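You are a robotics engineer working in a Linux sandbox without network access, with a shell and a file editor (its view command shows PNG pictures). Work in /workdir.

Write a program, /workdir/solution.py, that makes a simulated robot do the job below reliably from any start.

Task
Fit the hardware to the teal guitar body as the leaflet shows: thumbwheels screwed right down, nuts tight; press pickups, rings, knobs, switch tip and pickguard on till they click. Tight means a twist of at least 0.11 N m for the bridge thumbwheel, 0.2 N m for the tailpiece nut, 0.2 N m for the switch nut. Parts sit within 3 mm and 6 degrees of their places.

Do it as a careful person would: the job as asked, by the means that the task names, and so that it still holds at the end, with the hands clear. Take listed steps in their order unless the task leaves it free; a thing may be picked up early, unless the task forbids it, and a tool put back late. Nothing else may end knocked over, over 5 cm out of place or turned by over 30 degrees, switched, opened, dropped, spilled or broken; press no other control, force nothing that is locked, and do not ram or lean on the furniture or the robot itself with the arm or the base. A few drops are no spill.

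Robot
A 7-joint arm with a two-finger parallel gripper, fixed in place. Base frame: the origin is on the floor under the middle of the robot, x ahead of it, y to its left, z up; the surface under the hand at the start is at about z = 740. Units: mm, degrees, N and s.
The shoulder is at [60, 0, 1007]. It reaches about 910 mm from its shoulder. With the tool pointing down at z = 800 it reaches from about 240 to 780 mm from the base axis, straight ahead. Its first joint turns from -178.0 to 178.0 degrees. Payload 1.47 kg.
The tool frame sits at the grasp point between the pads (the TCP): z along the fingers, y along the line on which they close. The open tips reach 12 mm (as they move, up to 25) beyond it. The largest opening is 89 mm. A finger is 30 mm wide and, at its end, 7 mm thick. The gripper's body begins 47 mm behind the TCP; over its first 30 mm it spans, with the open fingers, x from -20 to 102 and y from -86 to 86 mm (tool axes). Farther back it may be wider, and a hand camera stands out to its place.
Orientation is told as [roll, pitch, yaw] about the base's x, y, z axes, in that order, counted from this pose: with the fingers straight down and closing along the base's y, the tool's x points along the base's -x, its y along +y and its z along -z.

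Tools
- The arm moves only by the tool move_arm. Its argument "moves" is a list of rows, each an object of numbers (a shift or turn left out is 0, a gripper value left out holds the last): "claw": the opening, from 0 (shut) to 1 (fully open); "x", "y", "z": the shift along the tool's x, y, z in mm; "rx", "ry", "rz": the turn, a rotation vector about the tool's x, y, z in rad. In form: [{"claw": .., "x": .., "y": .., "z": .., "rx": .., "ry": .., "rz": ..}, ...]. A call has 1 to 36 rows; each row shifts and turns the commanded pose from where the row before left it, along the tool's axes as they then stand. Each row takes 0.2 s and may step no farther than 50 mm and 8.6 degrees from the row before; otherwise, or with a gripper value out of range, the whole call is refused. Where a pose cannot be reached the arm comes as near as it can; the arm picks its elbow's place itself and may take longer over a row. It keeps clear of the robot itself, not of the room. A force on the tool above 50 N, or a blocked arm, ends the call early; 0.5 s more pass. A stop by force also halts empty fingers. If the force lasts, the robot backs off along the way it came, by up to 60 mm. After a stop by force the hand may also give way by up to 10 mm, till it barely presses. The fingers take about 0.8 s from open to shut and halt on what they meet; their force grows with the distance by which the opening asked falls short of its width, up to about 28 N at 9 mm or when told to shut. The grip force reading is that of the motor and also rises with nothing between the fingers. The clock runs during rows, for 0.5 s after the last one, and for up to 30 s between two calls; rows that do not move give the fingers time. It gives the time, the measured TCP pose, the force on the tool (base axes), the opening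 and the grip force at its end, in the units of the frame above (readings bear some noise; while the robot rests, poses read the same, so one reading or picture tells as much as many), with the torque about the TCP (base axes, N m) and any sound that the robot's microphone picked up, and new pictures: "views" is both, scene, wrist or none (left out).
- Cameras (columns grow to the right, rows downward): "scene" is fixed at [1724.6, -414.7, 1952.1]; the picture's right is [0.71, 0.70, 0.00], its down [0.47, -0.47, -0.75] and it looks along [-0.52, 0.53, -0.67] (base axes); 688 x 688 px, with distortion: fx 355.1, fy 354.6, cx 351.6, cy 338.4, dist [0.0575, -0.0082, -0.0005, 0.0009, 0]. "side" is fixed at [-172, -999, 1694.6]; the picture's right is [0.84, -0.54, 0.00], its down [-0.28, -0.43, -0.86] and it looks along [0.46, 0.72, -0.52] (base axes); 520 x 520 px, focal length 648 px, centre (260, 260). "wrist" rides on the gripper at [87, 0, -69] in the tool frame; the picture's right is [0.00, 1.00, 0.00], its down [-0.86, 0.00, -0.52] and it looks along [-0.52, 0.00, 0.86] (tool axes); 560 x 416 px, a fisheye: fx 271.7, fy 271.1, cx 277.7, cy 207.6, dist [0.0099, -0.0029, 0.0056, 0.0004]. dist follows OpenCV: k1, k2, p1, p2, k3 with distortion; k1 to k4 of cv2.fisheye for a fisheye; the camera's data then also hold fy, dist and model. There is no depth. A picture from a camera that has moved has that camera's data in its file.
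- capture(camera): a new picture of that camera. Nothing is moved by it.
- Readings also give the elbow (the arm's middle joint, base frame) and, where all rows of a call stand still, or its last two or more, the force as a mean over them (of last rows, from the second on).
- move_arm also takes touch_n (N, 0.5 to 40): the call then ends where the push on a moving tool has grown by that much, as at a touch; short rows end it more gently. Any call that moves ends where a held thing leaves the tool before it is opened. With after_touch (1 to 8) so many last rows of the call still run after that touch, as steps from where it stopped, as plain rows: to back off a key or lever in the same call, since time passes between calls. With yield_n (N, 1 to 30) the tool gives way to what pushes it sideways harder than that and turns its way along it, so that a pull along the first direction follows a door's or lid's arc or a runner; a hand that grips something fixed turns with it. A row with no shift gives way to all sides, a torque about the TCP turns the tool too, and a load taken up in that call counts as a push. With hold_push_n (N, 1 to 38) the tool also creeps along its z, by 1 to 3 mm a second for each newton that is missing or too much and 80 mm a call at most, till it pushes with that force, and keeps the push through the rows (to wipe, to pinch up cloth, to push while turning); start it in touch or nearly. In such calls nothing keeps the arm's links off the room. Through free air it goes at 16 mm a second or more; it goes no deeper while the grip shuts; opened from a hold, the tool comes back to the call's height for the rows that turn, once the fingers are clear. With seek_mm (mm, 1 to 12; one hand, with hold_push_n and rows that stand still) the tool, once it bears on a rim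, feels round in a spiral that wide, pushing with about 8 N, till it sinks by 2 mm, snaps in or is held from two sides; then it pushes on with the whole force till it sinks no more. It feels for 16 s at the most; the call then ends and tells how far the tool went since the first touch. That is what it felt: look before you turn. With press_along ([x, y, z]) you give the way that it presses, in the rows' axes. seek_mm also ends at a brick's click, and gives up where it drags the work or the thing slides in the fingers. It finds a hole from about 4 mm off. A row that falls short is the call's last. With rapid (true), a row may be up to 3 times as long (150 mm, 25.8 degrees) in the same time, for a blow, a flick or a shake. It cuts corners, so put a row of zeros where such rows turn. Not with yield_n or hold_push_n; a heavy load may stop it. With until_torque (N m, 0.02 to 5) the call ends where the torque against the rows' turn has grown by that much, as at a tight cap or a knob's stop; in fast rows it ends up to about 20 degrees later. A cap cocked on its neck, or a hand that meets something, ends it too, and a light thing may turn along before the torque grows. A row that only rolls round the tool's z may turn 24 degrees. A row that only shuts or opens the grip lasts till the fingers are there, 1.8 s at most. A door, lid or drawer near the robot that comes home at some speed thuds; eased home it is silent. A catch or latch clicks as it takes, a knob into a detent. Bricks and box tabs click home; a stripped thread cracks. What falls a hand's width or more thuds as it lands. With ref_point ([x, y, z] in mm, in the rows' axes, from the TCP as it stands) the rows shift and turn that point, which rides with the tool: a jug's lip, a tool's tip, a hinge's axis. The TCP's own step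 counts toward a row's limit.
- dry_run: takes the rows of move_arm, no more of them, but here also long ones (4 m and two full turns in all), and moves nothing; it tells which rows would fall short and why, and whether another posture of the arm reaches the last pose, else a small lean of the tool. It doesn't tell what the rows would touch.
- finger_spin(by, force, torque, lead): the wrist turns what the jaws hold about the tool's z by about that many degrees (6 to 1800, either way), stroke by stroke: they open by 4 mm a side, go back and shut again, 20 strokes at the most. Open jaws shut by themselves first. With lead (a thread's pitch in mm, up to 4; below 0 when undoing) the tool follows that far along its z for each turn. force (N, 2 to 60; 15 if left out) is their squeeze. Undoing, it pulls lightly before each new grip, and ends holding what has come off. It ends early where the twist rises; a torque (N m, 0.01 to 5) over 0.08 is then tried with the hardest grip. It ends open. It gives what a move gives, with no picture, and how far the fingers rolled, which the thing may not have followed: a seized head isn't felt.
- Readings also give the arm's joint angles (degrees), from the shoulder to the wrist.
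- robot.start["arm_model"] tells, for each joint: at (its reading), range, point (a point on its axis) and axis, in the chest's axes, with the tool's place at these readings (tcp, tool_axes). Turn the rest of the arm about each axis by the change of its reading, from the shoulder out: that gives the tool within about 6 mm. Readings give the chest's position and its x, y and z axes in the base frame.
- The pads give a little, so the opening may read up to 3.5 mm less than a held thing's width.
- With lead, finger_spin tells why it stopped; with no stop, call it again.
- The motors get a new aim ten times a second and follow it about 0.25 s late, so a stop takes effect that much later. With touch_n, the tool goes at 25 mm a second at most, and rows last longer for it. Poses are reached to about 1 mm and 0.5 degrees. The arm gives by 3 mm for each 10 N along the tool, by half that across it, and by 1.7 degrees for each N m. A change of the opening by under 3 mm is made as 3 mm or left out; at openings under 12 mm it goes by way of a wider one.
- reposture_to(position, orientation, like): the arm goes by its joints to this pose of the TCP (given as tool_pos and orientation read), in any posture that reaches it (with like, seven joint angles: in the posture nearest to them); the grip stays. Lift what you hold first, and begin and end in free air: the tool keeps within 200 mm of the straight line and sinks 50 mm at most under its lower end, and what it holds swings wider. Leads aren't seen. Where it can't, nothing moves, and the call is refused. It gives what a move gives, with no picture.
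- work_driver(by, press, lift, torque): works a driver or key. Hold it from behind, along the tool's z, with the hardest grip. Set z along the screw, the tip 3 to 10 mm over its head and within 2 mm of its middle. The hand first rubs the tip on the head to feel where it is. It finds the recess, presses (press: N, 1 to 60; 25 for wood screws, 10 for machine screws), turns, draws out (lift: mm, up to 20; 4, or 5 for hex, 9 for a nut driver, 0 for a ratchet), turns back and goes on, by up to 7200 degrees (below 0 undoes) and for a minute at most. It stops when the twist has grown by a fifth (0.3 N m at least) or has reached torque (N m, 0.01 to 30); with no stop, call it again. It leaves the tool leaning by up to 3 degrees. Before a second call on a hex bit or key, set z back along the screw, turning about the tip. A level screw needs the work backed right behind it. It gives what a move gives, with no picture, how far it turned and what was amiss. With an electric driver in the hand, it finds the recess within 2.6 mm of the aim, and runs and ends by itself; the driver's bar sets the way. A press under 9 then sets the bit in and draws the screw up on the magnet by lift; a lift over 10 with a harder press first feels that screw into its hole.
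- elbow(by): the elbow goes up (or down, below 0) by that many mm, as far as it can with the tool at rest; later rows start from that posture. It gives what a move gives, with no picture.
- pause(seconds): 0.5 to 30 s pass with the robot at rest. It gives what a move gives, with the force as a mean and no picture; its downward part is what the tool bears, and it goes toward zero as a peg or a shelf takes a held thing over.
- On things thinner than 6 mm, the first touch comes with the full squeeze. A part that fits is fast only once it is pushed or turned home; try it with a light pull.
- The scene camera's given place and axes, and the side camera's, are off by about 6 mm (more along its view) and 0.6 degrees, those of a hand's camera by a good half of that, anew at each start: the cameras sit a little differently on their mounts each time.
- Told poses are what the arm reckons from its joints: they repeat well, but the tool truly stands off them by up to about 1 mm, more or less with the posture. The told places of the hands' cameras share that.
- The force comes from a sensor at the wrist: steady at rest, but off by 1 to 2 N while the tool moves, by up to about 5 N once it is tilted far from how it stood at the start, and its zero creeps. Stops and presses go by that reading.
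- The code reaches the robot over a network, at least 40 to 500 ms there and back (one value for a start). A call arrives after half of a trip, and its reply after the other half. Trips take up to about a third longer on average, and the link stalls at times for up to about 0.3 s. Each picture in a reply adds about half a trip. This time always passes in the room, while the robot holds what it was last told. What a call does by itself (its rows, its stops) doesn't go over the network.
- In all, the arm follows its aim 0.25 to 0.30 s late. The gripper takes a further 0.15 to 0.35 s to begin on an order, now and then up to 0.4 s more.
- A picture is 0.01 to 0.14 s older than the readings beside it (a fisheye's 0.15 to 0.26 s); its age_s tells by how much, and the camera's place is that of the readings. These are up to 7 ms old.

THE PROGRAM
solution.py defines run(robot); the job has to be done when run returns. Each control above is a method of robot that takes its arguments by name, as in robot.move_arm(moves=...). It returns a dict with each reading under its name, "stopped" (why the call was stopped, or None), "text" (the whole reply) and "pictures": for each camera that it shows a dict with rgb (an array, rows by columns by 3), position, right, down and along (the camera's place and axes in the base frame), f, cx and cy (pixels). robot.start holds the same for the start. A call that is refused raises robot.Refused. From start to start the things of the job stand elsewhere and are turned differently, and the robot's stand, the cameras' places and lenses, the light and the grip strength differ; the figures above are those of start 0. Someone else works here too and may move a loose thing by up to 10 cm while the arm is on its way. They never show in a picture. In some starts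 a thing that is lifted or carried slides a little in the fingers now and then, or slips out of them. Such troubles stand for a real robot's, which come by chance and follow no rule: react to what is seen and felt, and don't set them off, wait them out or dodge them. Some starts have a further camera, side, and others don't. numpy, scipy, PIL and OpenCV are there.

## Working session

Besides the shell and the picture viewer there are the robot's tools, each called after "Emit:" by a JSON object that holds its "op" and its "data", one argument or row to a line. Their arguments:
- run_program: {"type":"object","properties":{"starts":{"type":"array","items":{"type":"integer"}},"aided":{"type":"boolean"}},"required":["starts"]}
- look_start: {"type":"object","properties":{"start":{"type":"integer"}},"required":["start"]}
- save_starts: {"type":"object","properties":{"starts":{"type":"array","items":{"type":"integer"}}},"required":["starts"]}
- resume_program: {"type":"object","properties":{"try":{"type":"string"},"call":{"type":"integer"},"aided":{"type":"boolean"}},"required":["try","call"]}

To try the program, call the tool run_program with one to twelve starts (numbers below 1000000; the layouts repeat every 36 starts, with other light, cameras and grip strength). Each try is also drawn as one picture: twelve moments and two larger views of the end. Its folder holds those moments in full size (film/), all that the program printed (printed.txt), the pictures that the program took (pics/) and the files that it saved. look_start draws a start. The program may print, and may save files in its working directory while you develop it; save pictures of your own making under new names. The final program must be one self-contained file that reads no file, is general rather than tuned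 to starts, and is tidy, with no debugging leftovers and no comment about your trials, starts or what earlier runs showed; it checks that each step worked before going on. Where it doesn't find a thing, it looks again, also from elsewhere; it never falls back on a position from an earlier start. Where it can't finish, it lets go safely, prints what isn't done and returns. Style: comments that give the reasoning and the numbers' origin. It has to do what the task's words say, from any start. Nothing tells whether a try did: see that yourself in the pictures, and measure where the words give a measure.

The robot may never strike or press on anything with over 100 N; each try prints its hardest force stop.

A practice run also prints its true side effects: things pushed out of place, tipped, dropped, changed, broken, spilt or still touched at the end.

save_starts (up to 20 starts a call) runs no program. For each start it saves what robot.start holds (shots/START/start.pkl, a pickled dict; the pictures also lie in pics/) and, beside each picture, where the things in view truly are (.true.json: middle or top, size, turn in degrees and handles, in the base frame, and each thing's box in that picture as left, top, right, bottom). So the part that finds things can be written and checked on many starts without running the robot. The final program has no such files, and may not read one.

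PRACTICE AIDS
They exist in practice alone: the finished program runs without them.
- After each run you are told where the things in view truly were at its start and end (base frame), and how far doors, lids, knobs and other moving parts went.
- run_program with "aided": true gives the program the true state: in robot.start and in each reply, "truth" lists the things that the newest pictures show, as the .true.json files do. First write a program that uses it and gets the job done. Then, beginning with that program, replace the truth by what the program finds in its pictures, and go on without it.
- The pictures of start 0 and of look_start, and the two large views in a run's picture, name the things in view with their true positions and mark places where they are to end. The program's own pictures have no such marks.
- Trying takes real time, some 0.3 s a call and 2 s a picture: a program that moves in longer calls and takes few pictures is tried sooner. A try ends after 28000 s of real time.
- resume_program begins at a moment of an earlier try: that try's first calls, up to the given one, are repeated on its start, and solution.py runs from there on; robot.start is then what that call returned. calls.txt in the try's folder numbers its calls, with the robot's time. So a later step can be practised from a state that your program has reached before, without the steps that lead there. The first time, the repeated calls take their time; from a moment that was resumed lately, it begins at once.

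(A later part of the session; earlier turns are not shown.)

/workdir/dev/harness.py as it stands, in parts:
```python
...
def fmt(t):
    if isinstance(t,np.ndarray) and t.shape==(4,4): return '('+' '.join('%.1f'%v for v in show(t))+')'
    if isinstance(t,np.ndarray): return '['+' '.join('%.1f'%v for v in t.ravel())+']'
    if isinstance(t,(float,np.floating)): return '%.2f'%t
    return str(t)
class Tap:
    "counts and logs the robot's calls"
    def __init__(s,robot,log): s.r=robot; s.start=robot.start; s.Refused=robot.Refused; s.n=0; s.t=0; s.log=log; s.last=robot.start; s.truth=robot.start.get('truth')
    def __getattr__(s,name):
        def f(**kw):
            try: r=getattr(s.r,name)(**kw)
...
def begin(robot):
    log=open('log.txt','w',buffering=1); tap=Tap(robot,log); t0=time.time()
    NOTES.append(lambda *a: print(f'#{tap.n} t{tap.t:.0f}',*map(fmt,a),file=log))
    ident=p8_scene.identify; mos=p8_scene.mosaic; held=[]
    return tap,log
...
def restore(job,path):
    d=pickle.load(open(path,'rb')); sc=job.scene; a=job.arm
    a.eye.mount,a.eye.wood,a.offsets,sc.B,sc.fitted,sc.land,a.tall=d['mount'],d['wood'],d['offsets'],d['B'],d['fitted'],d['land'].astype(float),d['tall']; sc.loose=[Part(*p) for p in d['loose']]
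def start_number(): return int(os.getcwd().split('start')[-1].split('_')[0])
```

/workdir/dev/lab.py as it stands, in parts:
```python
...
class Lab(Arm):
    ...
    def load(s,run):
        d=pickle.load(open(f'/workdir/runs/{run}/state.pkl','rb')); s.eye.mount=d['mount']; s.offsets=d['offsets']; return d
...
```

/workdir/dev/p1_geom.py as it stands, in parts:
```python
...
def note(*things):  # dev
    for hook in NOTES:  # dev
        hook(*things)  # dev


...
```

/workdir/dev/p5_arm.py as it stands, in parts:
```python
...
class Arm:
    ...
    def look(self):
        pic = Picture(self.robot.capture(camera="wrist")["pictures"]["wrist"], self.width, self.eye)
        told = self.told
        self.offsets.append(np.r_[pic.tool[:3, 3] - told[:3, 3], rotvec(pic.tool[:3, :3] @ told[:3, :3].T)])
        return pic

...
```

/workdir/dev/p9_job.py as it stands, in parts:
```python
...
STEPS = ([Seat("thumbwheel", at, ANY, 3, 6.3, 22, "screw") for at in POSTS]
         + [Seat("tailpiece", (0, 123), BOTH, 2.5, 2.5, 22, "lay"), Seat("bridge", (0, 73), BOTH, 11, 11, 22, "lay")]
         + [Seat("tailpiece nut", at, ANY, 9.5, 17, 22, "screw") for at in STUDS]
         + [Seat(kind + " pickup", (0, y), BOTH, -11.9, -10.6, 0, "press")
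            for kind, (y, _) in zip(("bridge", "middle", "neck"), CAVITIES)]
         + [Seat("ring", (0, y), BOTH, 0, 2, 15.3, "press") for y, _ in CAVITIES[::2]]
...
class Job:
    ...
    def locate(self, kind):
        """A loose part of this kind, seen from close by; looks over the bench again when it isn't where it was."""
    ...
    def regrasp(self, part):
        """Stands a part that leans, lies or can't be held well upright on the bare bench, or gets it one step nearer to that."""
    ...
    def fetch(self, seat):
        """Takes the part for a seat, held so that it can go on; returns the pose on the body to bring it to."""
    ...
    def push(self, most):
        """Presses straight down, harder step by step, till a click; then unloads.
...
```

```bash
cd /workdir; sed -n '/#241/,$p' runs/016_start401/log.txt | cut -c1-200 | awk 'NR%2==1'; ls runs/016_start401 runs/016_start401/film; for s in 403 405; do echo == $s; grep -v ' push ' runs/016_start$s/log.txt | cut -c1-220; done
```

```text
#241 t437 touch (0.4 24.9 1.7 -0.0 0.2 179.8) [-2.1 -0.2 3.1]
#243 t439 push [0.3 0.3 -0.1] [-2.3 -0.2 3.5]
#245 t442 push [0.4 0.3 -0.2] [-4.0 -0.1 9.1]
#247 t445 push [0.4 0.3 -0.2] [-5.7 0.1 14.6]
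#249 t448 push [0.4 0.3 -0.3] [-7.4 0.2 20.0]
#251 t450 push [0.2 0.3 -0.5] [-4.3 0.4 21.3]
#253 t453 push [0.1 0.3 -0.5] [-2.5 -0.3 21.7]
#255 t456 push [0.1 0.5 -0.5] [-3.6 -0.3 23.2]
#266 t475 push [0.1 0.2 -4.3] [0.4 0.5 -0.9]
#268 t478 push [-0.1 1.1 -7.9] [0.3 0.4 -0.9]
#270 t481 push [0.2 1.0 -9.0] [-1.5 0.3 4.8]
#272 t483 push [0.9 1.0 -9.0] [-3.2 0.5 10.4]
#274 t486 push [1.0 1.0 -9.0] [-5.3 0.7 15.9]
#276 t489 push [0.9 1.0 -9.0] [-4.7 0.0 20.3]
#278 t492 push [0.9 1.0 -9.1] [-6.0 0.2 25.7]
#280 t494 push [0.9 1.0 -9.1] [-7.4 0.4 31.2]
#282 t497 push [0.9 1.0 -9.1] [-9.3 0.7 36.6]
#292 t514 push [-0.8 -0.2 -3.9] [0.1 -0.1 0.0]
#294 t517 push [-0.4 0.6 -6.4] [0.0 0.2 2.6]
#296 t519 push [0.8 0.6 -6.6] [-1.2 0.2 7.8]
#298 t522 push [1.1 0.5 -6.6] [-4.1 0.3 13.9]
#300 t525 push [1.2 0.5 -6.6] [-4.7 -0.3 19.8]
#302 t528 push [1.1 0.5 -6.6] [-4.9 -0.2 23.6]
#304 t530 push [1.1 0.5 -6.7] [-6.3 0.0 29.1]
#306 t533 push [1.1 0.5 -6.7] [-7.9 0.3 34.6]
#308 t536 push [1.1 0.4 -6.7] [-9.8 0.5 40.2]
#311 t541 truth [([664.0, 1.0, 813.0], 90.0, 1)]
runs/016_start401:
calls.txt
film
film.png
log.txt
pics
printed.txt
solution.py
state0052.pkl
state0066.pkl
state0210.pkl
state0311.pkl

runs/016_start401/film:
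00_0s.png
01_27s.png
02_46s.png
03_71s.png
04_127s.png
05_162s.png
06_192s.png
07_239s.png
08_298s.png
09_373s.png
10_439s.png
11_541s.png
== 403
#10 t12 body (664.7 -73.7 784.0 0.2 0.2 0.3) 0.75 (86.7 -0.8 -70.4 -30.9 0.1 90.0)
#52 t72 follow (-0.1 0.3 0.0 -0.0 0.0 0.0) 0.74
#52 t72 survey [('ring', [658.0, -350.0, 752.0], np.float64(0.7)), ('ring', [663.0, -469.0, 753.0], np.float64(0.72)), ('control plate', [769.0, 266.0, 757.0], np.float64(0.74)), ('pickguard', [752.0, -427.0, 762.0], np.
#52 t72 real 204.70 cpu 54.51 MB 282
#52 t72 ===== knob
#59 t110 close knob (471.2 269.2 740.7 1.0 -0.3 -2.1) 0.80 0.78
#59 t110 plan knob 0.42 [14.7] 8 (471.2 269.1 766.1 180.0 -0.0 87.9) (570.2 43.1 815.8 -179.8 -0.2 90.3)
#63 t118 still (-0.1 0.0 -0.1 -0.0 -0.3 -0.0) 0.64 0.93
#69 t128 gripped 0.59 22.00 [14.8]
#75 t137 hand (0.1 0.0 -0.0 -0.0 0.0 -0.0) 0.41 (0.2 1.6 2.5 -2.0 0.0 -0.0) 0.43
#75 t137 follow (0.4 -0.2 0.0 -0.0 -0.0 0.0) 0.55
#81 t146 touch (-93.4 117.0 7.7 0.0 0.0 0.0) [-1.1 -0.3 3.7]
#88 t155 move_arm p=[569.9 43.4 816.2] F=[-7.2 -1.2 22.5] w=22.0 heard: snap
#100 t172 follow (0.0 0.3 0.0 -0.0 -0.0 -0.0) 0.73
#100 t172 inspect knob (0.3 0.1 0.2 0.6 -0.8 -0.2) 0.63 0.96
#100 t172 truth []
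#100 t172 ===== knob
#107 t181 close knob (606.2 369.7 751.4 88.6 15.0 -179.4) 0.61 0.85
#107 t181 plan knob 0.99 [8.3] 8 (606.1 378.4 774.6 178.6 -0.0 -179.0) (400.0 -0.0 773.9 180.0 -0.0 15.0)
#112 t193 still (-0.3 0.0 -0.1 -0.8 0.2 -0.1) 0.45 0.87
#118 t204 gripped 0.49 18.40 [8.0]
#124 t215 hand (0.3 0.1 0.1 -0.0 -0.0 -0.0) 0.53 (1.2 2.1 0.1 -0.0 0.1 -0.1) 0.60
#137 t235 close knob (397.8 9.3 751.2 88.1 14.1 15.6) 0.65 0.91
#137 t235 plan knob 4.37 [5.2] 8 (406.1 -19.5 766.2 180.0 -63.1 106.1) (396.6 -106.4 770.4 180.0 25.0 104.1)
#142 t248 still (-0.2 -0.1 0.2 -0.1 -0.4 -0.1) 0.68 0.88
#147 t257 gripped 0.42 22.00 [5.5]
#153 t268 hand (0.2 -0.6 0.4 -0.0 0.0 0.0) 0.59 (0.2 -0.5 0.9 -2.8 -0.7 0.1) 0.61
#166 t286 close knob (401.1 -119.3 740.5 0.6 0.1 155.3) 0.75 0.78
#166 t286 plan knob 0.43 [14.4] 8 (401.1 -119.2 766.1 -180.0 -0.0 -114.7) (570.8 3.2 815.9 -179.8 -0.2 90.3)
#171 t294 still (-0.1 -0.4 0.0 -1.4 -0.2 -0.1) 0.65 0.90
#177 t304 gripped 0.57 22.00 [14.4]
#183 t314 hand (0.1 0.0 -0.0 0.0 0.0 0.0) 0.43 (-0.0 2.2 2.7 1.9 -0.0 -0.0) 0.47
#183 t314 follow (-0.1 -0.5 0.0 -0.0 -0.0 -0.0) 0.60
#189 t324 touch (-93.8 76.6 7.3 0.0 0.1 -0.0) [-0.1 -0.9 2.4]
#195 t332 move_arm p=[570.3 2.6 816.2] F=[-5.8 -1.0 21.2] w=22.0 heard: snap
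#207 t349 follow (-0.2 0.5 0.0 -0.0 -0.0 -0.0) 0.74
#207 t349 inspect knob (0.4 -0.2 0.3 -0.1 -0.8 0.1) 0.60 0.87
#207 t349 truth [([570.0, 3.0, 800.0], 28.0, 0)]
#207 t349 ===== knob
#214 t357 close knob (600.5 253.3 748.7 1.2 -0.5 -51.7) 0.59 0.98
#214 t357 plan knob 0.42 [14.7] 8 (600.3 253.2 774.1 180.0 -0.0 38.3) (570.8 -36.8 815.5 -179.8 -0.2 90.2)
#219 t365 still (0.1 0.1 -0.1 0.3 0.3 -0.0) 0.59 0.97
#225 t376 gripped 0.79 21.60 [14.3]
#231 t384 hand (0.2 -0.4 0.1 0.1 0.0 -0.0) 0.41 (-0.1 -1.6 -1.7 1.9 -0.0 -0.0) 0.50
#231 t384 follow (0.4 -0.6 0.0 -0.0 -0.0 -0.1) 0.63
#237 t393 touch (-94.1 37.0 16.9 -0.2 0.1 0.3) [0.0 -1.0 -0.2]
#238 t399 move_arm p=[569.4 -36.7 817.6] F=[0.4 -1.0 0.4] w=21.6 the tool went since the first touch: [-1.1, 0.4, 0.1] | stopped in row 3: it sank and bears again, or is held from two sides
#238 t399 seek (-94.6 37.7 8.3 -0.3 -0.8 0.2) [-0.2 -0.1 4.5]
#245 t408 move_arm p=[569.8 -36.8 816.1] F=[-5.9 -0.1 21.5] w=21.6 heard: snap
#257 t425 follow (-0.4 0.6 0.0 -0.0 0.0 0.1) 0.74
#257 t425 inspect knob (0.2 0.1 0.4 0.3 -1.0 -0.0) 0.60 0.89
#257 t425 truth [([570.0, 3.0, 800.0], 28.0, 0)]
#257 t425 ===== pickguard
#266 t437 close pickguard (752.4 -426.1 760.2 -0.1 0.0 90.2) 0.74 1.00
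#266 t437 plan pickguard 5.23 [4.3] 8 (750.6 -416.4 782.5 -172.9 -44.8 -94.8) (584.4 -157.0 814.4 -173.2 -44.7 -94.5)
#271 t449 still (0.5 -0.7 0.2 -0.1 0.6 -0.0) 0.89 1.00
#277 t460 gripped 1.04 41.20 [4.3]
#284 t472 hand (0.7 0.1 -0.4 0.1 0.0 0.1) 0.80 (1.0 0.1 -0.2 0.0 1.5 -0.1) 0.83
#284 t472 follow (-0.6 -0.4 -0.0 0.0 0.0 0.1) 0.92
#290 t482 touch (-78.7 -93.4 10.1 -0.1 0.1 90.1) [-1.1 -1.6 -0.8]
#309 t513 move_arm p=[585.1 -167.8 820.4] F=[-8.4 1.7 32.3] w=0.0 heard: snap
#319 t528 follow (0.2 0.0 0.0 -0.0 -0.0 -0.1) 0.77
#319 t528 inspect pickguard (-1.0 -0.3 1.6 -0.7 0.0 0.1) 0.74 1.00
#319 t528 truth []
#319 t528 real 718.76 cpu 66.59
== 405
#10 t12 body (614.4 -74.5 784.0 0.1 0.3 0.0) 0.74 (87.1 0.3 -67.9 -31.2 0.1 90.0)
#52 t68 follow (-0.3 0.1 -0.0 0.0 -0.0 0.0) 0.74
#52 t68 survey [('control plate', [718.0, 265.0, 758.0], np.float64(0.8)), ('ring', [612.0, -381.0, 753.0], np.float64(0.71)), ('pickguard', [702.0, -428.0, 762.0], np.float64(0.82)), ('neck pickup', [395.0, -400.0, 754.
#52 t68 real 199.60 cpu 54.56 MB 277
#52 t68 ===== bridge
#60 t107 close bridge (691.6 376.4 740.3 1.5 0.1 -2.3) 0.71 0.73
#60 t107 plan bridge 0.76 [9.1] 4 (690.7 376.3 767.7 180.0 5.0 177.7) (353.5 -0.8 767.4 -180.0 5.0 -120.0)
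#65 t121 still (0.6 -0.2 0.6 -0.3 -0.3 0.0) 0.67 0.72
#72 t132 gripped 6.97 13.90 [2.8]
#78 t145 hand (0.1 0.0 -0.0 -0.0 0.2 0.2) 0.62 (-0.2 0.1 0.3 -0.0 0.4 0.2) 0.62
#91 t162 close bridge (353.6 0.3 740.4 -0.6 -0.2 59.8) 0.67 0.70
#91 t162 plan bridge 0.58 [10.4] 8 (353.5 0.3 766.1 -180.0 0.0 -120.2) (614.3 -1.5 820.8 -179.9 0.3 0.0)
#96 t174 still (-0.0 -0.0 -0.2 0.1 0.1 0.1) 0.68 0.75
#102 t183 gripped 0.39 13.90 [10.7]
#108 t192 hand (-0.0 -0.0 0.0 0.0 -0.0 0.2) 0.66 (-0.1 -0.0 0.1 0.0 -0.0 0.2) 0.66
#108 t192 follow (0.0 -0.5 0.0 -0.1 0.0 -0.0) 0.73
#113 t200 touch (-0.7 72.8 10.0 -0.1 0.0 180.0) [0.2 -0.3 -0.6]
#123 t215 follow (0.4 0.2 -0.0 -0.0 -0.0 0.1) 0.72
#123 t215 inspect bridge (-1.0 -0.5 2.4 -0.3 0.3 -0.2) 0.43 0.63
#123 t215 truth [([613.0, -2.0, 794.0], 90.0, 0)]
#123 t215 ===== neck pickup
#130 t224 close neck pickup (394.2 -400.3 740.3 -0.2 0.1 -2.4) 0.64 0.99
#130 t224 plan neck pickup 0.82 [10.9] 8 (394.3 -400.2 777.5 -180.0 -0.0 177.6) (614.8 -163.7 809.2 179.9 -0.3 -179.9)
#135 t235 still (0.6 0.1 -0.0 0.2 -0.2 0.1) 0.67 0.86
#141 t245 gripped 0.84 37.90 [10.3]
#147 t253 hand (-0.0 0.0 0.1 0.1 0.4 -0.3) 0.69 (-0.1 0.0 0.1 0.1 0.5 -0.3) 0.69
#147 t253 follow (-0.2 -0.3 0.0 0.0 -0.0 -0.1) 0.67
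#153 t262 touch (0.0 -88.8 -10.0 0.3 -0.2 -0.1) [-1.6 0.2 3.3]
#171 t291 move_arm p=[614.5 -163.4 823.6] F=[-6.1 1.9 25.9] w=0.0 heard: snap
#181 t306 follow (-0.2 0.1 -0.0 -0.0 0.0 -0.0) 0.72
#181 t306 inspect neck pickup (0.3 0.3 0.3 0.5 -0.7 -0.2) 0.49 0.90
#181 t306 truth [([614.0, -163.0, 786.0], 90.0, 0)]
#181 t306 ===== ring
#188 t315 close ring (612.2 -381.1 748.7 0.0 -0.2 -0.1) 0.69 0.81
#188 t315 plan ring 0.82 [7.3] 8 (612.2 -381.2 772.4 -180.0 -0.0 179.9) (614.2 -163.9 807.7 180.0 -0.3 -180.0)
#193 t328 still (0.2 0.4 -0.8 0.2 0.1 -0.0) 0.71 0.66
#198 t337 gripped 0.54 49.90 [7.1]
#204 t346 hand (-0.2 -0.0 -0.7 -0.0 0.1 -0.1) 0.63 (-0.1 -0.0 -0.8 -0.0 0.0 -0.1) 0.63
#204 t346 follow (0.3 0.0 0.0 0.0 -0.0 0.1) 0.65
#210 t355 touch (-0.3 -89.3 1.9 0.1 0.0 0.3) [-1.4 -0.1 3.1]
#275 t447 TROUBLE the ring doesn't click
#276 t449 truth [([613.0, -163.0, 811.0], -90.0, 0)]
#276 t449 ===== switch tip
#284 t459 close switch tip (627.7 182.2 754.6 88.7 -14.9 76.0) 0.70 0.89
#284 t459 plan switch tip 1.48 [5.9] 8 (634.2 169.2 775.5 178.7 0.1 75.6) (343.4 2.8 766.7 180.0 0.1 -14.9)
#289 t470 still (0.2 -0.0 -0.2 0.0 0.7 0.0) 0.66 0.50
#295 t480 gripped 0.52 20.40 [5.8]
#301 t490 hand (0.2 -0.2 -0.0 0.0 0.1 -0.0) 0.73 (-0.8 -0.8 -0.1 0.1 0.2 -0.2) 0.74
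#314 t509 close switch tip (355.8 9.9 745.9 88.8 -4.0 -15.3) 0.66 0.93
#314 t509 plan switch tip 5.93 [3.4] 8 (348.8 -15.7 768.3 180.0 -53.8 74.6) (353.3 -102.2 772.1 180.0 23.0 85.9)
#319 t518 still (0.3 -0.1 0.3 0.6 0.2 -0.1) 0.70 0.70
#325 t528 gripped 0.58 12.00 [4.4]
#331 t538 hand (0.0 0.1 -0.1 0.0 -0.0 -0.0) 0.43 (-0.3 -6.1 -0.7 0.2 -0.0 -0.0) 0.70
#344 t556 close switch tip (351.8 -111.9 740.3 -1.3 1.0 -2.1) 0.61 0.97
#344 t556 plan switch tip 0.42 [15.0] 8 (352.0 -111.6 766.1 -180.0 0.0 87.9) (520.5 -90.0 830.3 -179.7 -0.1 90.1)
#349 t567 still (0.7 0.1 0.0 -0.6 -0.0 0.0) 0.60 0.76
#355 t576 gripped 0.69 12.00 [14.7]
#361 t585 hand (0.0 0.2 -0.1 -0.1 0.0 0.0) 0.53 (-0.0 -0.9 -0.8 -1.3 0.0 0.0) 0.56
#361 t585 follow (-0.2 0.5 0.0 -0.0 -0.0 -0.0) 0.64
#369 t595 touch (-93.6 -15.6 23.0 -0.0 -0.1 0.0) [-0.7 -0.7 -0.5]
#375 t603 move_arm p=[520.4 -90.1 826.9] F=[-1.8 -0.1 8.2] w=12.0 heard: snap
#386 t618 follow (0.1 -0.4 0.0 -0.0 0.0 0.0) 0.70
#386 t618 inspect switch tip (-0.3 -0.5 -2.2 -2.4 0.3 0.2) 0.57 0.80
#386 t618 truth [([520.0, -89.0, 811.0], 72.0, 0)]
#386 t618 real 912.72 cpu 66.72
```

```bash
cd /workdir; cat runs/016_start405/printed.txt | cut -c1-300 | head -60; sed -n '/#210/,/#276/p' runs/016_start405/log.txt | cut -c1-200 | awk 'NR%2==1'; cat dev/exp2.py | cut -c1-220; ls runs | head -40
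```

```text
#210 t355 touch (-0.3 -89.3 1.9 0.1 0.0 0.3) [-1.4 -0.1 3.1]
#212 t358 push [0.7 0.3 -0.4] [-2.6 0.7 3.6]
#214 t360 push [0.8 0.3 -0.4] [-4.1 1.0 9.4]
#216 t362 push [0.8 0.2 -0.5] [-5.2 2.0 15.1]
#218 t365 push [0.6 0.3 -0.6] [-5.2 1.7 20.4]
#229 t386 push [0.2 0.0 -0.1] [-0.6 0.2 2.2]
#231 t388 push [0.3 -0.3 -1.1] [-2.3 0.7 7.4]
#233 t391 push [0.3 -0.3 -1.3] [-5.3 1.8 13.5]
#235 t393 push [0.3 -0.3 -1.4] [-4.7 1.2 18.1]
#237 t396 push [0.2 -0.2 -1.5] [-6.3 1.6 23.5]
#239 t398 push [0.2 -0.2 -1.5] [-7.9 2.0 29.1]
#241 t401 push [0.2 -0.2 -1.6] [-7.5 1.6 33.6]
#243 t403 push [0.1 -0.2 -1.6] [-7.4 2.5 37.8]
#245 t406 push [-0.1 0.1 -1.5] [-8.6 2.7 43.4]
#256 t422 push [0.0 0.0 -0.1] [-1.1 0.3 2.6]
#258 t425 push [0.2 0.0 -0.3] [-2.5 0.7 8.2]
#260 t427 push [0.5 -0.3 -0.7] [-2.4 0.2 11.8]
#262 t430 push [0.4 -0.3 -0.8] [-3.6 1.7 17.7]
#264 t432 push [0.4 -0.3 -0.9] [-5.3 2.1 23.3]
#266 t435 push [0.3 -0.3 -0.9] [-7.0 2.5 28.9]
#268 t437 push [0.2 -0.4 -1.0] [-6.9 2.1 33.5]
#270 t440 push [0.1 -0.4 -1.1] [-8.3 2.4 39.0]
#272 t442 push [0.1 -0.4 -1.1] [-7.7 1.9 43.8]
#275 t447 TROUBLE the ring doesn't click
import sys; sys.path.insert(0,'/workdir/dev')
from lab import *
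def run(robot):
    a=Lab(robot); tr=robot.start['truth']; S=int(os.getcwd().split('start')[-1]); sys.stdout=open('log.txt','w',buffering=1)
    st=dict(B=a.calibrate(pose((tr[0]['centre'][0]+4.2,tr[0]['centre'][1]+2.9,784),turn(Z,tr[0]['yaw']+90))),fitted=[])
    def bodypts(): 
        B=st['B']; return np.concatenate([ground(B[:3,3]+(-40,0,0),784),apply(B,BODY.points)]+[apply(B@d,SHAPES[k].points) for k,d in st['fitted']]+[ground(apply(B,(-80,90,0)),784,20),ground(apply(B,(-80,-90,0)),784,20),
    def get(kind,c,Rs,z,D,yaws,leans=(0,),up=26,pics=None):
        P=multi(pics or a.views(np.array(c,float)),kind,c,Rs); B=st['B']
        g,W=plan(a,kind,P,ground(P[:3,3],z),[B@D@pose(R=turn(Z,y)) for y in yaws],bodypts(),leans)
        H=pick(a,kind,P,g); D=inv(B)@W; st['B']=hover(a,kind,H,B,D,up,st['fitted']); st['fitted'].append((kind,D)); st['H']=H; st['w']=g.width
        a.shift(-(up+4)*Z,step=2,touch_n=3); where(a,st['B'],H,'touch')
        if kind in ('thumbwheel','tailpiece nut','switch nut') and (inv(st['B'])@a.T@H)[2,3]>D[2,3]+9:
            a.call('move_arm',moves=[{}]*3,hold_push_n=8,seek_mm=3); where(a,st['B'],H,'seek')
        return H
    def release():
        a.call('move_arm',moves=[{'claw':(st['w']+4)/89}]); a.shift(35*Z); a.look('after')
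    def push(n,total=14):
        for k in range(total):
            a.shift(-1.0*Z,still=2); print('      z %.1f'%(inv(st['B'])@a.T@st['H'])[2,3],a.force)
            if a.force[2]>n: break
    def stage(kind,c,Rs,z):
        P=multi(a.views(np.array(c,float)),kind,c,Rs); spot=np.array((400,-60,740.))
        g,D=plan(a,kind,P,ground(P[:3,3],z),[pose(spot,turn(Z,y)) for y in range(0,360,30)],ground(spot,740),range(-105,106,5))
        H=pick(a,kind,P,g); a.travel(shifted(D@inv(H),10*Z)); a.shift(-14*Z,step=2,touch_n=2); print('   put',show(a.T@H)); a.look('put')
        a.call('move_arm',moves=[{'claw':min(1,(g.width+10)/89)}]); a.move(a.T@pose(-30*Z)); return D
    def spin(tq,lead=1):
        for k in range(3):
            r=a.call('finger_spin',by=1800,force=15,torque=tq,lead=lead); a.say('spin'); 
            if 'twist' in r['text']: break
    def press(top,w=0,yaw=None,at=(0,0)):
        kind,D=st['fitted'][-1]; W=st['B']@D; R=a.T[:3,:3] if yaw is None else tool_axes(yaw); a.call('move_arm',moves=[{'claw':w/89}])
        T=pose(apply(W,(*at,top))+(finger_reach(w)+8)*Z,R); a.move(T); a.shift(-14*Z,step=2,touch_n=2)
        z=lambda: apply(inv(st['B']),a.T[:3,3])[2]-finger_reach(w)
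        print('    press touch, tips at %.1f'%z())
        for k in range(14):
            a.shift(-2*Z,step=1,still=1); print('      %.1f'%z(),a.force,end='')
            if a.force[2]>43: break
        a.shift(28*Z); a.shift(-14*Z,step=2,touch_n=2); print('\n    again touch, tips at %.1f'%z()); a.shift(30*Z); a.look('pressed')
    RY=lambda y:[turn(Z,y)]; ROUND=range(0,360,45)
    try:
      if S==0:
        get('thumbwheel',(485,365,752),RY(0),748,pose((-37,73,3)),[-100]); spin(.15); a.look(); told(a,'bridge thumbwheel')
        a.call('move_arm',moves=[{'claw':0}]); a.say('shut')
        for k in range(12): a.call('move_arm',moves=[{'rz':.05},{}]); print('    tq',a.last['torque'][2],a.width)
        a.look(); told(a,'bridge thumbwheel')
        for k in range(16): a.call('move_arm',moves=[{'rz':-.05},{}]); print('    tq',a.last['torque'][2],a.width)
        a.look(); told(a,'bridge thumbwheel')
      if S==36:
        get('knob',(538,365,757),RY(0),748,pose((-94,77,5)),ROUND,up=20); release(); told(a,'dome knob'); press(18); told(a,'dome knob')
        get('ring',(612,-280,752),RY(0),748,pose((0,25,0)),[0,180],up=24); release(); press(8,41); told(a,'pickup ring')
      if S==72:
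        get('bridge pickup',(512,-315,761),RY(0),748,pose((0,25,-11.3)),[0,180],up=20); release(); press(27.5); told(a,'bridge pickup')
        get('ring',(612,-280,752),RY(0),748,pose((0,25,0)),[0,180],up=24); release(); press(8,41); told(a,'pickup ring')
      if S==108:
        get('control plate',(718,365,757.5),[turn(Z,90),turn(Z,-90)],748,pose((-94,49,0),turn(Z,90)),[0],(0,15,-15,30,-30,45,-45),up=32); release(); told(a,'control plate')
        get('switch nut',(485,303,752),RY(0),748,pose((-94,-15,3)),ROUND,up=30); spin(.27); a.look(); told(a,'switch nut')
        a.call('move_arm',moves=[{'claw':0}]); a.say('shut')
        for k in range(12): a.call('move_arm',moves=[{'rz':.05},{}]); print('    tq',a.last['torque'][2],a.width)
      if S==144:
        D=stage('switch tip',(625,308,754),[turn(Z,y)@turn(X,90) for y in range(0,360,30)],748)
        get('switch tip',D[:3,3]+10*Z,RY(0),740,pose((-94,-15,15)),ROUND,up=20); release(); told(a,'switch tip'); press(20); told(a,'switch tip')
      if S==180:
        c=np.array((703.5,-325,761.)); get('pickguard',c,RY(90),748,pose((-79,-93,8.3),turn(Z,90)),[0],(0,15,-15,30,-30,45,-45),up=24); release(); press(3,0,90)
        a.views(apply(st['B'],(-79,-93,8)),3)
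        a.travel(viewpoint(apply(st['B'],(-79,-93,5)),180,150,50)); a.look('under')
      if S==216:
        D=stage('middle pickup',(497,-235,757),[turn(Z,172)@turn(X,s) for s in (90,-90)],748)
        get('middle pickup',D[:3,3]+13.5*Z,[D[:3,:3]],740,pose((0,-32,-11.3)),[0,180],up=20); release(); press(27); told(a,'middle pickup')
    except Exception as e:
        import traceback; traceback.print_exc(file=sys.stdout)
    finally: a.save(**st)
003_start3
004_start0
005_start8
006_start8
007_start2
007_start7
008_start0
009_start0
010_start0
011_start0
011_start1
011_start2
011_start3
012_start0
012_start108
012_start144
012_start180
012_start36
012_start72
013_start0
013_start108
013_start144
013_start180
013_start216
013_start36
013_start72
014_start103
014_start123
014_start37
014_start41
014_start43
014_start46
014_start56
014_start65
014_start69
014_start74
014_start85
014_start99
015_start360
015_start361
```

View /workdir/runs/016_start405/film.png

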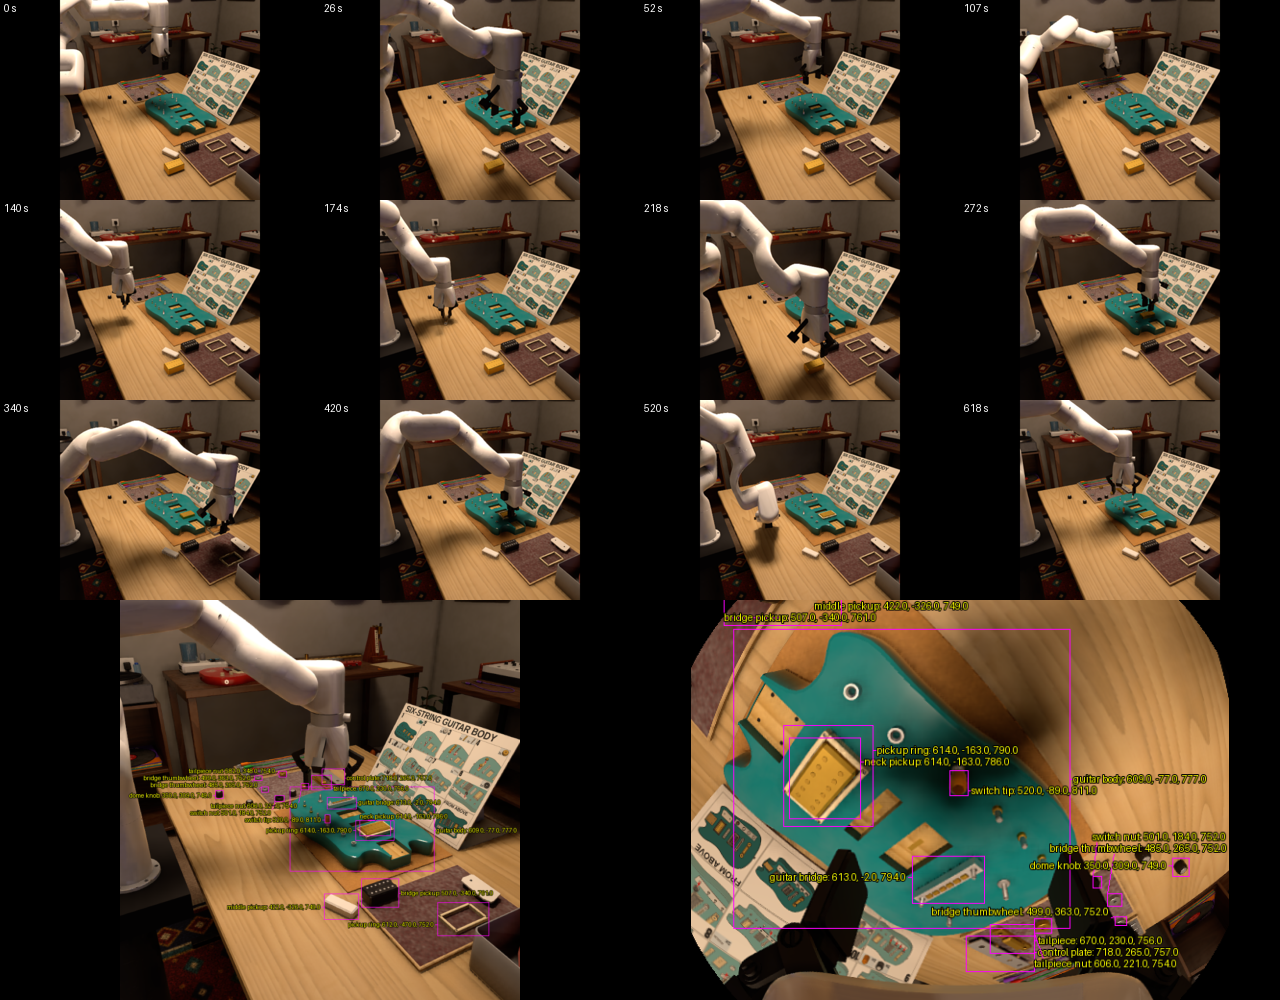

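```bash
cd /workdir; for r in 013_start36 013_start72 012_start72; do echo == $r; cut -c1-700 runs/$r/log.txt | tail -22; done; ls runs/016_start405/pics | tail -22 | tr '\n' ' '
```

```text
== 013_start36
#93 move_arm t=175 p=[613.29  64.59 818.8 ] F=[ 0.2 -0.1  0.5] M=[0.02 0.05 0.01] w=40.7 g=0.0 stops so far: 1, the hardest at 50 N
    press touch, tips at 11.0
#94 move_arm t=176 p=[613.69  64.59 818.7 ] F=[-1.  -0.3  3.6] M=[0.05 0.08 0.  ] w=40.7 g=0.4 stops so far: 1, the hardest at 50 N
      10.9 [-1.  -0.3  3.6]#95 move_arm t=178 p=[613.69  64.69 818.7 ] F=[-0.6  0.   6. ] M=[0.05 0.04 0.01] w=41.1 g=0.0 stops so far: 1, the hardest at 50 N
      10.9 [-0.6  0.   6. ]#96 move_arm t=179 p=[613.69  64.79 818.6 ] F=[-2.3 -0.3  9.6] M=[0.05 0.13 0.01] w=41.1 g=1.0 stops so far: 1, the hardest at 50 N
      10.8 [-2.3 -0.3  9.6]#97 move_arm t=181 p=[613.79  64.99 818.4 ] F=[-4.4 -0.6 12.7] M=[0.04 0.15 0.01] w=41.6 g=2.2 stops so far: 1, the hardest at 50 N
      10.6 [-4.4 -0.6 12.7]#98 move_arm t=184 p=[614.69  64.89 815.8 ] F=[-1.6  0.8 10.2] M=[0.25 0.15 0.03] w=46.4 g=0.0 heard: snap | stops so far: 1, the hardest at 50 N
      8.0 [-1.6  0.8 10.2]#99 move_arm t=186 p=[614.89  64.59 817.4 ] F=[-5.9  0.  17.4] M=[-0.01  0.21 -0.01] w=38.7 g=2.9 stops so far: 1, the hardest at 50 N
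      9.6 [-5.9  0.  17.4]#100 move_arm t=187 p=[614.69  65.09 817.2 ] F=[-7.4  0.1 20.9] M=[-0.08  0.32 -0.02] w=39.2 g=3.9 stops so far: 1, the hardest at 50 N
      9.4 [-7.4  0.1 20.9]#101 move_arm t=189 p=[614.69  65.09 817.2 ] F=[-8.5 -0.1 22.5] M=[-0.04  0.33 -0.02] w=39.2 g=4.2 stops so far: 1, the hardest at 50 N
      9.4 [-8.5 -0.1 22.5]#102 move_arm t=190 p=[614.69  65.19 817.1 ] F=[-10.5  -0.2  25.9] M=[-0.08  0.39 -0.03] w=39.6 g=5.5 stops so far: 1, the hardest at 50 N
      9.3 [-10.5  -0.2  25.9]#103 move_arm t=192 p=[614.69  65.19 817.  ] F=[-12.3  -0.3  29.6] M=[-0.11  0.47 -0.03] w=40.0 g=6.8 stops so far: 1, the hardest at 50 N
      9.2 [-12.3  -0.3  29.6]#104 move_arm t=195 p=[614.79  64.99 817.3 ] F=[-13.7  -1.5  33.9] M=[-0.19  0.49  0.  ] w=38.1 g=7.0 stops so far: 1, the hardest at 50 N
      9.5 [-13.7  -1.5  33.9]#105 move_arm t=197 p=[615.09  65.19 816.3 ] F=[-14.7  -1.2  36. ] M=[-0.15  0.47 -0.02] w=43.1 g=10.0 stops so far: 1, the hardest at 50 N
      8.5 [-14.7  -1.2  36. ]#106 move_arm t=200 p=[615.19  65.29 816.3 ] F=[-16.5  -1.4  38.8] M=[-0.18  0.59  0.  ] w=42.5 g=10.1 stops so far: 1, the hardest at 50 N
      8.5 [-16.5  -1.4  38.8]#107 move_arm t=201 p=[616.29  54.09 801.5 ] F=[-1.8 -0.6  4.7] M=[-0.07  0.12 -0.02] w=44.0 g=1.2 stops so far: 1, the hardest at 50 N | stopped in row 3: the held thing left the tool; the commanded pose is now the measured one
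      -6.3 [-1.8 -0.6  4.7]#108 move_arm t=203 p=[615.89  55.29 826.8 ] F=[ 0.28 -0.07  0.05] M=[-0.03  0.04  0.01] w=41.1 g=0.0 stops so far: 1, the hardest at 50 N
#109 move_arm t=206 p=[615.99  54.09 812.2 ] F=[ 0.42 -0.18 -0.01] M=[0.04 0.05 0.  ] w=41.1 g=0.0 stops so far: 1, the hardest at 50 N

    again touch, tips at 4.4
#110 move_arm t=207 p=[615.89  55.29 842.7 ] F=[ 0.   -0.08  0.16] M=[0.01 0.04 0.  ] w=41.1 g=0.1 stops so far: 1, the hardest at 50 N
    truth [([613.0, 65.0, 789.0], 90.0, 0)]
== 013_start72
#93 move_arm t=147 p=[613.65  64.39 818.71] F=[-0.4 -0.3  0.4] M=[ 0.05 -0.04  0.  ] w=40.9 g=0.1 stops so far: 1, the hardest at 50 N
    press touch, tips at 10.9
#94 move_arm t=148 p=[613.85  64.69 818.61] F=[-0.6 -0.9  3.1] M=[ 0.05 -0.02  0.  ] w=40.9 g=0.5 stops so far: 1, the hardest at 50 N
      10.8 [-0.6 -0.9  3.1]#95 move_arm t=149 p=[613.85  64.59 818.51] F=[-2.1  0.   6.3] M=[0.05 0.03 0.  ] w=41.2 g=0.3 stops so far: 1, the hardest at 50 N
      10.7 [-2.1  0.   6.3]#96 move_arm t=150 p=[613.95  64.59 818.41] F=[-3.9  0.   9.7] M=[0.05 0.09 0.  ] w=41.2 g=0.6 stops so far: 1, the hardest at 50 N
      10.6 [-3.9  0.   9.7]#97 move_arm t=152 p=[614.05  64.79 818.31] F=[-5.8 -0.2 13. ] M=[0.03 0.14 0.  ] w=41.5 g=1.8 stops so far: 1, the hardest at 50 N
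      10.5 [-5.8 -0.2 13. ]#98 move_arm t=154 p=[614.85  63.99 818.11] F=[-5.6 -1.9 14.4] M=[0.22 0.24 0.09] w=38.0 g=7.4 heard: snap | stops so far: 1, the hardest at 50 N
      10.3 [-5.6 -1.9 14.4]#99 move_arm t=156 p=[615.15  64.09 817.91] F=[-5.1 -1.8 17.4] M=[-0.03  0.35  0.07] w=38.3 g=2.0 stops so far: 1, the hardest at 50 N
      10.1 [-5.1 -1.8 17.4]#100 move_arm t=158 p=[615.15  64.49 816.41] F=[-7.9 -1.4 20.2] M=[-0.13  0.31  0.  ] w=45.5 g=5.4 stops so far: 1, the hardest at 50 N
      8.6 [-7.9 -1.4 20.2]#101 move_arm t=160 p=[615.15  63.79 817.81] F=[-8.9 -1.9 22.9] M=[-0.01  0.34  0.03] w=38.0 g=10.2 stops so far: 1, the hardest at 50 N
      10.0 [-8.9 -1.9 22.9]#102 move_arm t=161 p=[615.25  64.39 817.61] F=[-10.9  -2.1  27. ] M=[-0.17  0.45  0.02] w=39.1 g=5.4 stops so far: 1, the hardest at 50 N
      9.8 [-10.9  -2.1  27. ]#103 move_arm t=162 p=[615.35  64.29 817.51] F=[-12.6  -1.2  30.5] M=[-0.13  0.52 -0.01] w=39.7 g=5.9 stops so far: 1, the hardest at 50 N
      9.7 [-12.6  -1.2  30.5]#104 move_arm t=164 p=[615.35  64.39 817.41] F=[-13.   -1.9  33.2] M=[-0.17  0.56  0.  ] w=40.0 g=6.2 stops so far: 1, the hardest at 50 N
      9.6 [-13.   -1.9  33.2]#105 move_arm t=165 p=[615.35  64.39 814.21] F=[-13.9  -2.2  34.2] M=[-0.07  0.57 -0.03] w=52.8 g=17.4 stops so far: 1, the hardest at 50 N
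      6.4 [-13.9  -2.2  34.2]#106 move_arm t=168 p=[615.65  64.39 816.81] F=[-17.2  -2.2  41.7] M=[-0.24  0.71  0.08] w=42.9 g=14.6 stops so far: 1, the hardest at 50 N
      9.0 [-17.2  -2.2  41.7]#107 move_arm t=169 p=[616.05  64.09 815.51] F=[-17.1  -2.1  41. ] M=[-0.21  0.55  0.  ] w=49.3 g=15.9 stops so far: 1, the hardest at 50 N
      7.7 [-17.1  -2.1  41. ]#108 move_arm t=170 p=[612.95  63.79 818.81] F=[ 0.75 -0.21  0.91] M=[ 0.01  0.01 -0.01] w=38.9 g=0.0 stops so far: 1, the hardest at 50 N | stopped in row 3: the held thing left the tool; the commanded pose is now the measured one
#109 move_arm t=172 p=[612.95  63.69 817.71] F=[-0.5 -0.5  0.5] M=[0.08 0.   0.01] w=41.2 g=0.1 stops so far: 1, the hardest at 50 N

    again touch, tips at 9.9
#110 move_arm t=173 p=[613.05  63.69 847.81] F=[-0.3  -0.14  0.34] M=[ 0.01 -0.03  0.  ] w=41.2 g=0.1 stops so far: 1, the hardest at 50 N
    truth [([613.0, 65.0, 789.0], 89.0, 0)]
== 012_start72
neck pickup [ 337.01 -304.38  739.69   -1.54   -0.07 -124.41] q 0.50 next 0.00
plan neck pickup 8 cost 0.79 lean 0 bite 11.7 H [  0.     0.    30.64 180.     0.    90.  ]
#115 gripped neck pickup t=180 p=[ 337.56 -305.04  770.35] F=[-0.12 -0.12  0.08] M=[-0.01 -0.03 -0.02] w=69.9 g=27.5 
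   in hand [-0.21  1.06  0.72  2.11  0.24 -0.46] q 0.55 F [-0.21  0.09 -1.03]
   body moved [ 0.96  0.08  0.03 -0.07  0.01  0.02] q 0.71 in hand [-0.22  1.14  0.65  2.3   0.22 -0.36] q 0.50
#123 move_arm t=191 p=[611.65 -50.45 804.13] F=[-0.5 -0.1  0.4] M=[ 0.02 -0.02  0.  ] w=69.9 g=27.7 stopped in row 12: the force on the tool changed by as much as was asked; the commanded pose now lies on the row's line, as far along as the tool got
    touch part in body [  0.53 -89.61 -10.91  -0.05  -0.08   0.2 ] F [-0.5 -0.1  0.4]
      z -11.0 [ 0.12 -0.56  1.66]
      z -11.0 [-0.16 -0.42  2.72]
      z -11.1 [-0.68 -0.35  4.25]
      z -11.2 [-0.52  0.2   5.48]
      z -11.2 [-3.02 -0.02  7.99]
      z -11.3 [-1.46  0.02  8.56]
      z -11.3 [-3.54  0.77 10.92]
      z -11.4 [-3.23  0.25 12.1 ]
      z -11.4 [-4.08  0.24 13.82]
      z -11.6 [-5.2   0.33 15.62]
      z -11.6 [-6.29  0.39 17.38]
      z -11.7 [-7.25  0.39 19.24]
      z -11.7 [-8.16  0.45 21.05]
      z -11.7 [-9.19  0.48 22.96]
    truth [([612.0, -49.0, 787.0], -90.0, 0)]
353_wrist.json 353_wrist.png 358_wrist.json 358_wrist.png 371_wrist.json 371_wrist.png 381_wrist.json 381_wrist.png 383_wrist.json 383_wrist.png 385_wrist.json 385_wrist.png 390_wrist.json 390_wrist.png 403_wrist.json 403_wrist.png 425_wrist.json 425_wrist.png 427_wrist.json 427_wrist.png 429_wrist.json 429_wrist.png 
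```

```bash
cd /workdir; sed -n '1,3p;178,222p' runs/016_start405/calls.txt | cut -c1-230; wc -l runs/016_start405/calls.txt; ls runs/016_start405/*.pkl
```

```text
1 0.1 s capture
2 4.5 s reposture_to
3 5.8 s move_arm
178 303.6 s move_arm
179 303.7 s capture
180 306.0 s move_arm
181 306.1 s capture
182 308.5 s reposture_to
183 309.8 s move_arm
184 309.9 s capture
185 312.2 s move_arm
186 312.3 s capture
187 314.6 s move_arm
188 314.7 s capture
189 316.9 s move_arm
190 322.6 s reposture_to
191 324.2 s move_arm
192 328.1 s move_arm
193 328.2 s capture
194 330.3 s move_arm
195 331.6 s move_arm
196 332.8 s move_arm
197 335.1 s move_arm
198 336.9 s move_arm
199 338.6 s move_arm
200 339.6 s move_arm
201 341.9 s reposture_to
202 342.7 s move_arm
203 345.6 s move_arm
204 345.7 s capture
205 347.2 s move_arm
206 348.4 s move_arm
207 349.7 s move_arm
208 350.9 s move_arm
209 353.7 s move_arm
210 354.9 s move_arm
211 356.2 s move_arm
212 357.5 s move_arm
213 358.7 s move_arm
214 360.0 s move_arm
215 361.2 s move_arm
216 362.4 s move_arm
217 363.7 s move_arm
218 365.0 s move_arm
219 366.2 s move_arm
220 368.1 s move_arm
221 369.7 s move_arm
222 371.4 s move_arm
386 runs/016_start405/calls.txt
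runs/016_start405/state0052.pkl
runs/016_start405/state0123.pkl
runs/016_start405/state0181.pkl
runs/016_start405/state0276.pkl
runs/016_start405/state0386.pkl
```

```bash
cd /workdir; for s in 396 397 401; do grep -n -B3 -A1 'met something' runs/016_start$s/log.txt | cut -c1-250; done; sed -n '60,68p' runs/016_start401/calls.txt | cut -c1-400;  sed -n '166,178p' runs/016_start399/calls.txt | cut -c1-400
```

```text
5-#59 t75 ===== control plate
6-#66 t113 close control plate (717.7 364.4 756.1 2.0 -0.1 89.5) 0.76 0.95
7-#66 t113 plan control plate 2.66 [5.1] 8 (717.7 361.4 780.2 -180.0 -15.0 89.5) (518.8 85.9 812.8 -179.6 -15.2 89.2)
8:#70 t123 TROUBLE the hand met something on its way down
9-#71 t125 truth []
5-#52 t66 ===== tailpiece
6-#59 t103 close tailpiece (617.6 159.1 746.1 -17.7 -3.3 169.4) 0.61 0.81
7-#59 t103 plan tailpiece 5.21 [2.3] 4 (570.0 158.7 777.5 -162.3 -1.5 -12.1) (391.9 24.2 770.2 -180.0 -5.0 -150.0)
8:#64 t115 TROUBLE the hand met something on its way down
9-#65 t116 truth []
5-#52 t74 ===== bridge
6-#60 t115 close bridge (652.1 203.2 747.1 90.8 -0.1 -0.2) 0.66 0.89
7-#60 t115 plan bridge 5.91 [3.1] 4 (633.8 196.7 778.9 -179.1 -35.1 -0.7) (399.7 31.9 802.2 180.0 55.0 90.0)
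8:#65 t128 TROUBLE the hand met something on its way down
9-#66 t131 truth []
60 115.6 s capture
61 120.4 s move_arm
62 123.0 s reposture_to
63 124.0 s move_arm
64 127.1 s move_arm
65 128.5 s move_arm
66 131.1 s move_arm
67 132.2 s move_arm
68 134.3 s reposture_to
166 268.7 s move_arm
167 268.8 s capture
168 271.2 s move_arm
169 272.4 s move_arm
170 273.5 s move_arm
171 274.7 s move_arm
172 276.6 s move_arm
173 277.6 s move_arm
174 279.6 s move_arm
175 281.5 s move_arm
176 282.7 s move_arm
177 284.3 s move_arm
```

```bash
cd /workdir; python - <<'E'
import re
s=open('dev/harness.py').read()
s=s.replace("            s.last=r\n","            s.last=r\n            print(f\"#{s.n} t{s.t:.0f} {name} n={len(kw.get('moves',()))} {' '.join(f'{k}={v}' for k,v in kw.items() if k not in ('moves','position','orientation','like','press_along'))} p={fmt(np.array(r['tool_pos']))} o={fmt(np.array(r['orientation']))} F={fmt(np.array(r['force']))} w={r['grip_width']} {str(r['stopped'] or '')[:60]}\",file=s.all)\n")
s=s.replace("s.truth=robot.start.get('truth')","s.truth=robot.start.get('truth'); s.all=open('all.txt','w',buffering=1)")
open('dev/harness.py','w').write(s)
E
cat > solution.py <<'E'
import sys; sys.path.insert(0,'/workdir/dev')
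from harness import *
def run(robot):
    tap,log=begin(robot); job=Job(tap); S=start_number(); a=job.arm; sc=job.scene
    try:
        if S==405:
            restore(job,'/workdir/runs/016_start405/state0181.pkl'); a.held=a.width
            job.push(46); note('clicked',a.clicked,a.T)
        if S==401:
            restore(job,'/workdir/runs/016_start401/state0052.pkl')
            part=job.locate('bridge'); job.regrasp(part)
        if S==399:
            restore(job,'/workdir/runs/016_start399/state0154.pkl'); job.fetch(STEPS[12])
    except Exception: traceback.print_exc(file=log)
    a.look(); note([(t['name'],t['centre'],t['yaw'],t['tilt']) for t in tap.truth])
E
ls runs/016_start399/*.pkl; python - <<'E'
import pickle
d=pickle.load(open('/workdir/runs/016_start405/state0181.pkl','rb')) if 0 else None
E
```

```text
runs/016_start399/state0052.pkl
runs/016_start399/state0094.pkl
runs/016_start399/state0154.pkl
runs/016_start399/state0177.pkl
```

Emit:
{"op": "resume_program", "data": {
  "try": "016_start405",
  "call": 210,
  "aided": true
}}

```text
start 405: the program ran to its end; ended at 368 s after 11 calls; force stops 0; side effects: guitar ring0 is still touched; picture: runs/017_start405/film.png
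truly, at the start (base frame, mm): guitar body middle [609.0, -77.0, 777.0], turned -90.0 degrees; guitar bridge middle [691.0, 377.0, 747.0], turned -92.0 degrees; tailpiece middle [670.0, 230.0, 756.0], turned 0.0 degrees; control plate middle [718.0, 265.0, 757.0], turned -90.0 degrees; bridge thumbwheel middle [499.0, 363.0, 752.0], turned 36.0 degrees; bridge thumbwheel middle [485.0, 265.0, 752.0], turned -90.0 degrees; tailpiece nut middle [582.0, 348.0, 754.0], turned 81.0 degrees; tailpiece nut middle [606.0, 221.0, 754.0], turned 121.0 degrees; neck pickup middle [394.0, -400.0, 753.0], turned 88.0 degrees; middle pickup middle [422.0, -326.0, 749.0], turned -157.0 degrees; bridge pickup middle [507.0, -340.0, 761.0], turned -92.0 degrees; pickup ring middle [612.0, -380.0, 752.0], turned -90.0 degrees; pickup ring middle [612.0, -470.0, 752.0], turned -90.0 degrees; switch nut middle [501.0, 184.0, 752.0], turned 84.0 degrees; switch tip middle [637.0, 180.0, 754.0], turned 75.0 degrees; dome knob middle [350.0, 309.0, 749.0], turned 84.0 degrees
truly, at the end (base frame, mm): guitar body middle [609.0, -77.0, 777.0], turned -90.0 degrees; guitar bridge middle [613.0, -2.0, 794.0], turned 90.0 degrees; tailpiece middle [670.0, 230.0, 756.0], turned 0.0 degrees; control plate middle [718.0, 265.0, 757.0], turned -90.0 degrees; bridge thumbwheel middle [499.0, 363.0, 752.0], turned 36.0 degrees; bridge thumbwheel middle [485.0, 265.0, 752.0], turned -90.0 degrees; tailpiece nut middle [582.0, 348.0, 754.0], turned 81.0 degrees; tailpiece nut middle [606.0, 221.0, 754.0], turned 121.0 degrees; neck pickup middle [614.0, -163.0, 786.0], turned 90.0 degrees; middle pickup middle [422.0, -326.0, 749.0], turned -157.0 degrees; bridge pickup middle [507.0, -340.0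, 761.0], turned -92.0 degrees; pickup ring middle [614.0, -163.0, 789.0], turned -90.0 degrees; pickup ring middle [612.0, -470.0, 752.0], turned -90.0 degrees; switch nut middle [501.0, 184.0, 752.0], turned 84.0 degrees; switch tip middle [637.0, 180.0, 754.0], turned 76.0 degrees; dome knob middle [350.0, 309.0, 749.0], turned 84.0 degrees
```

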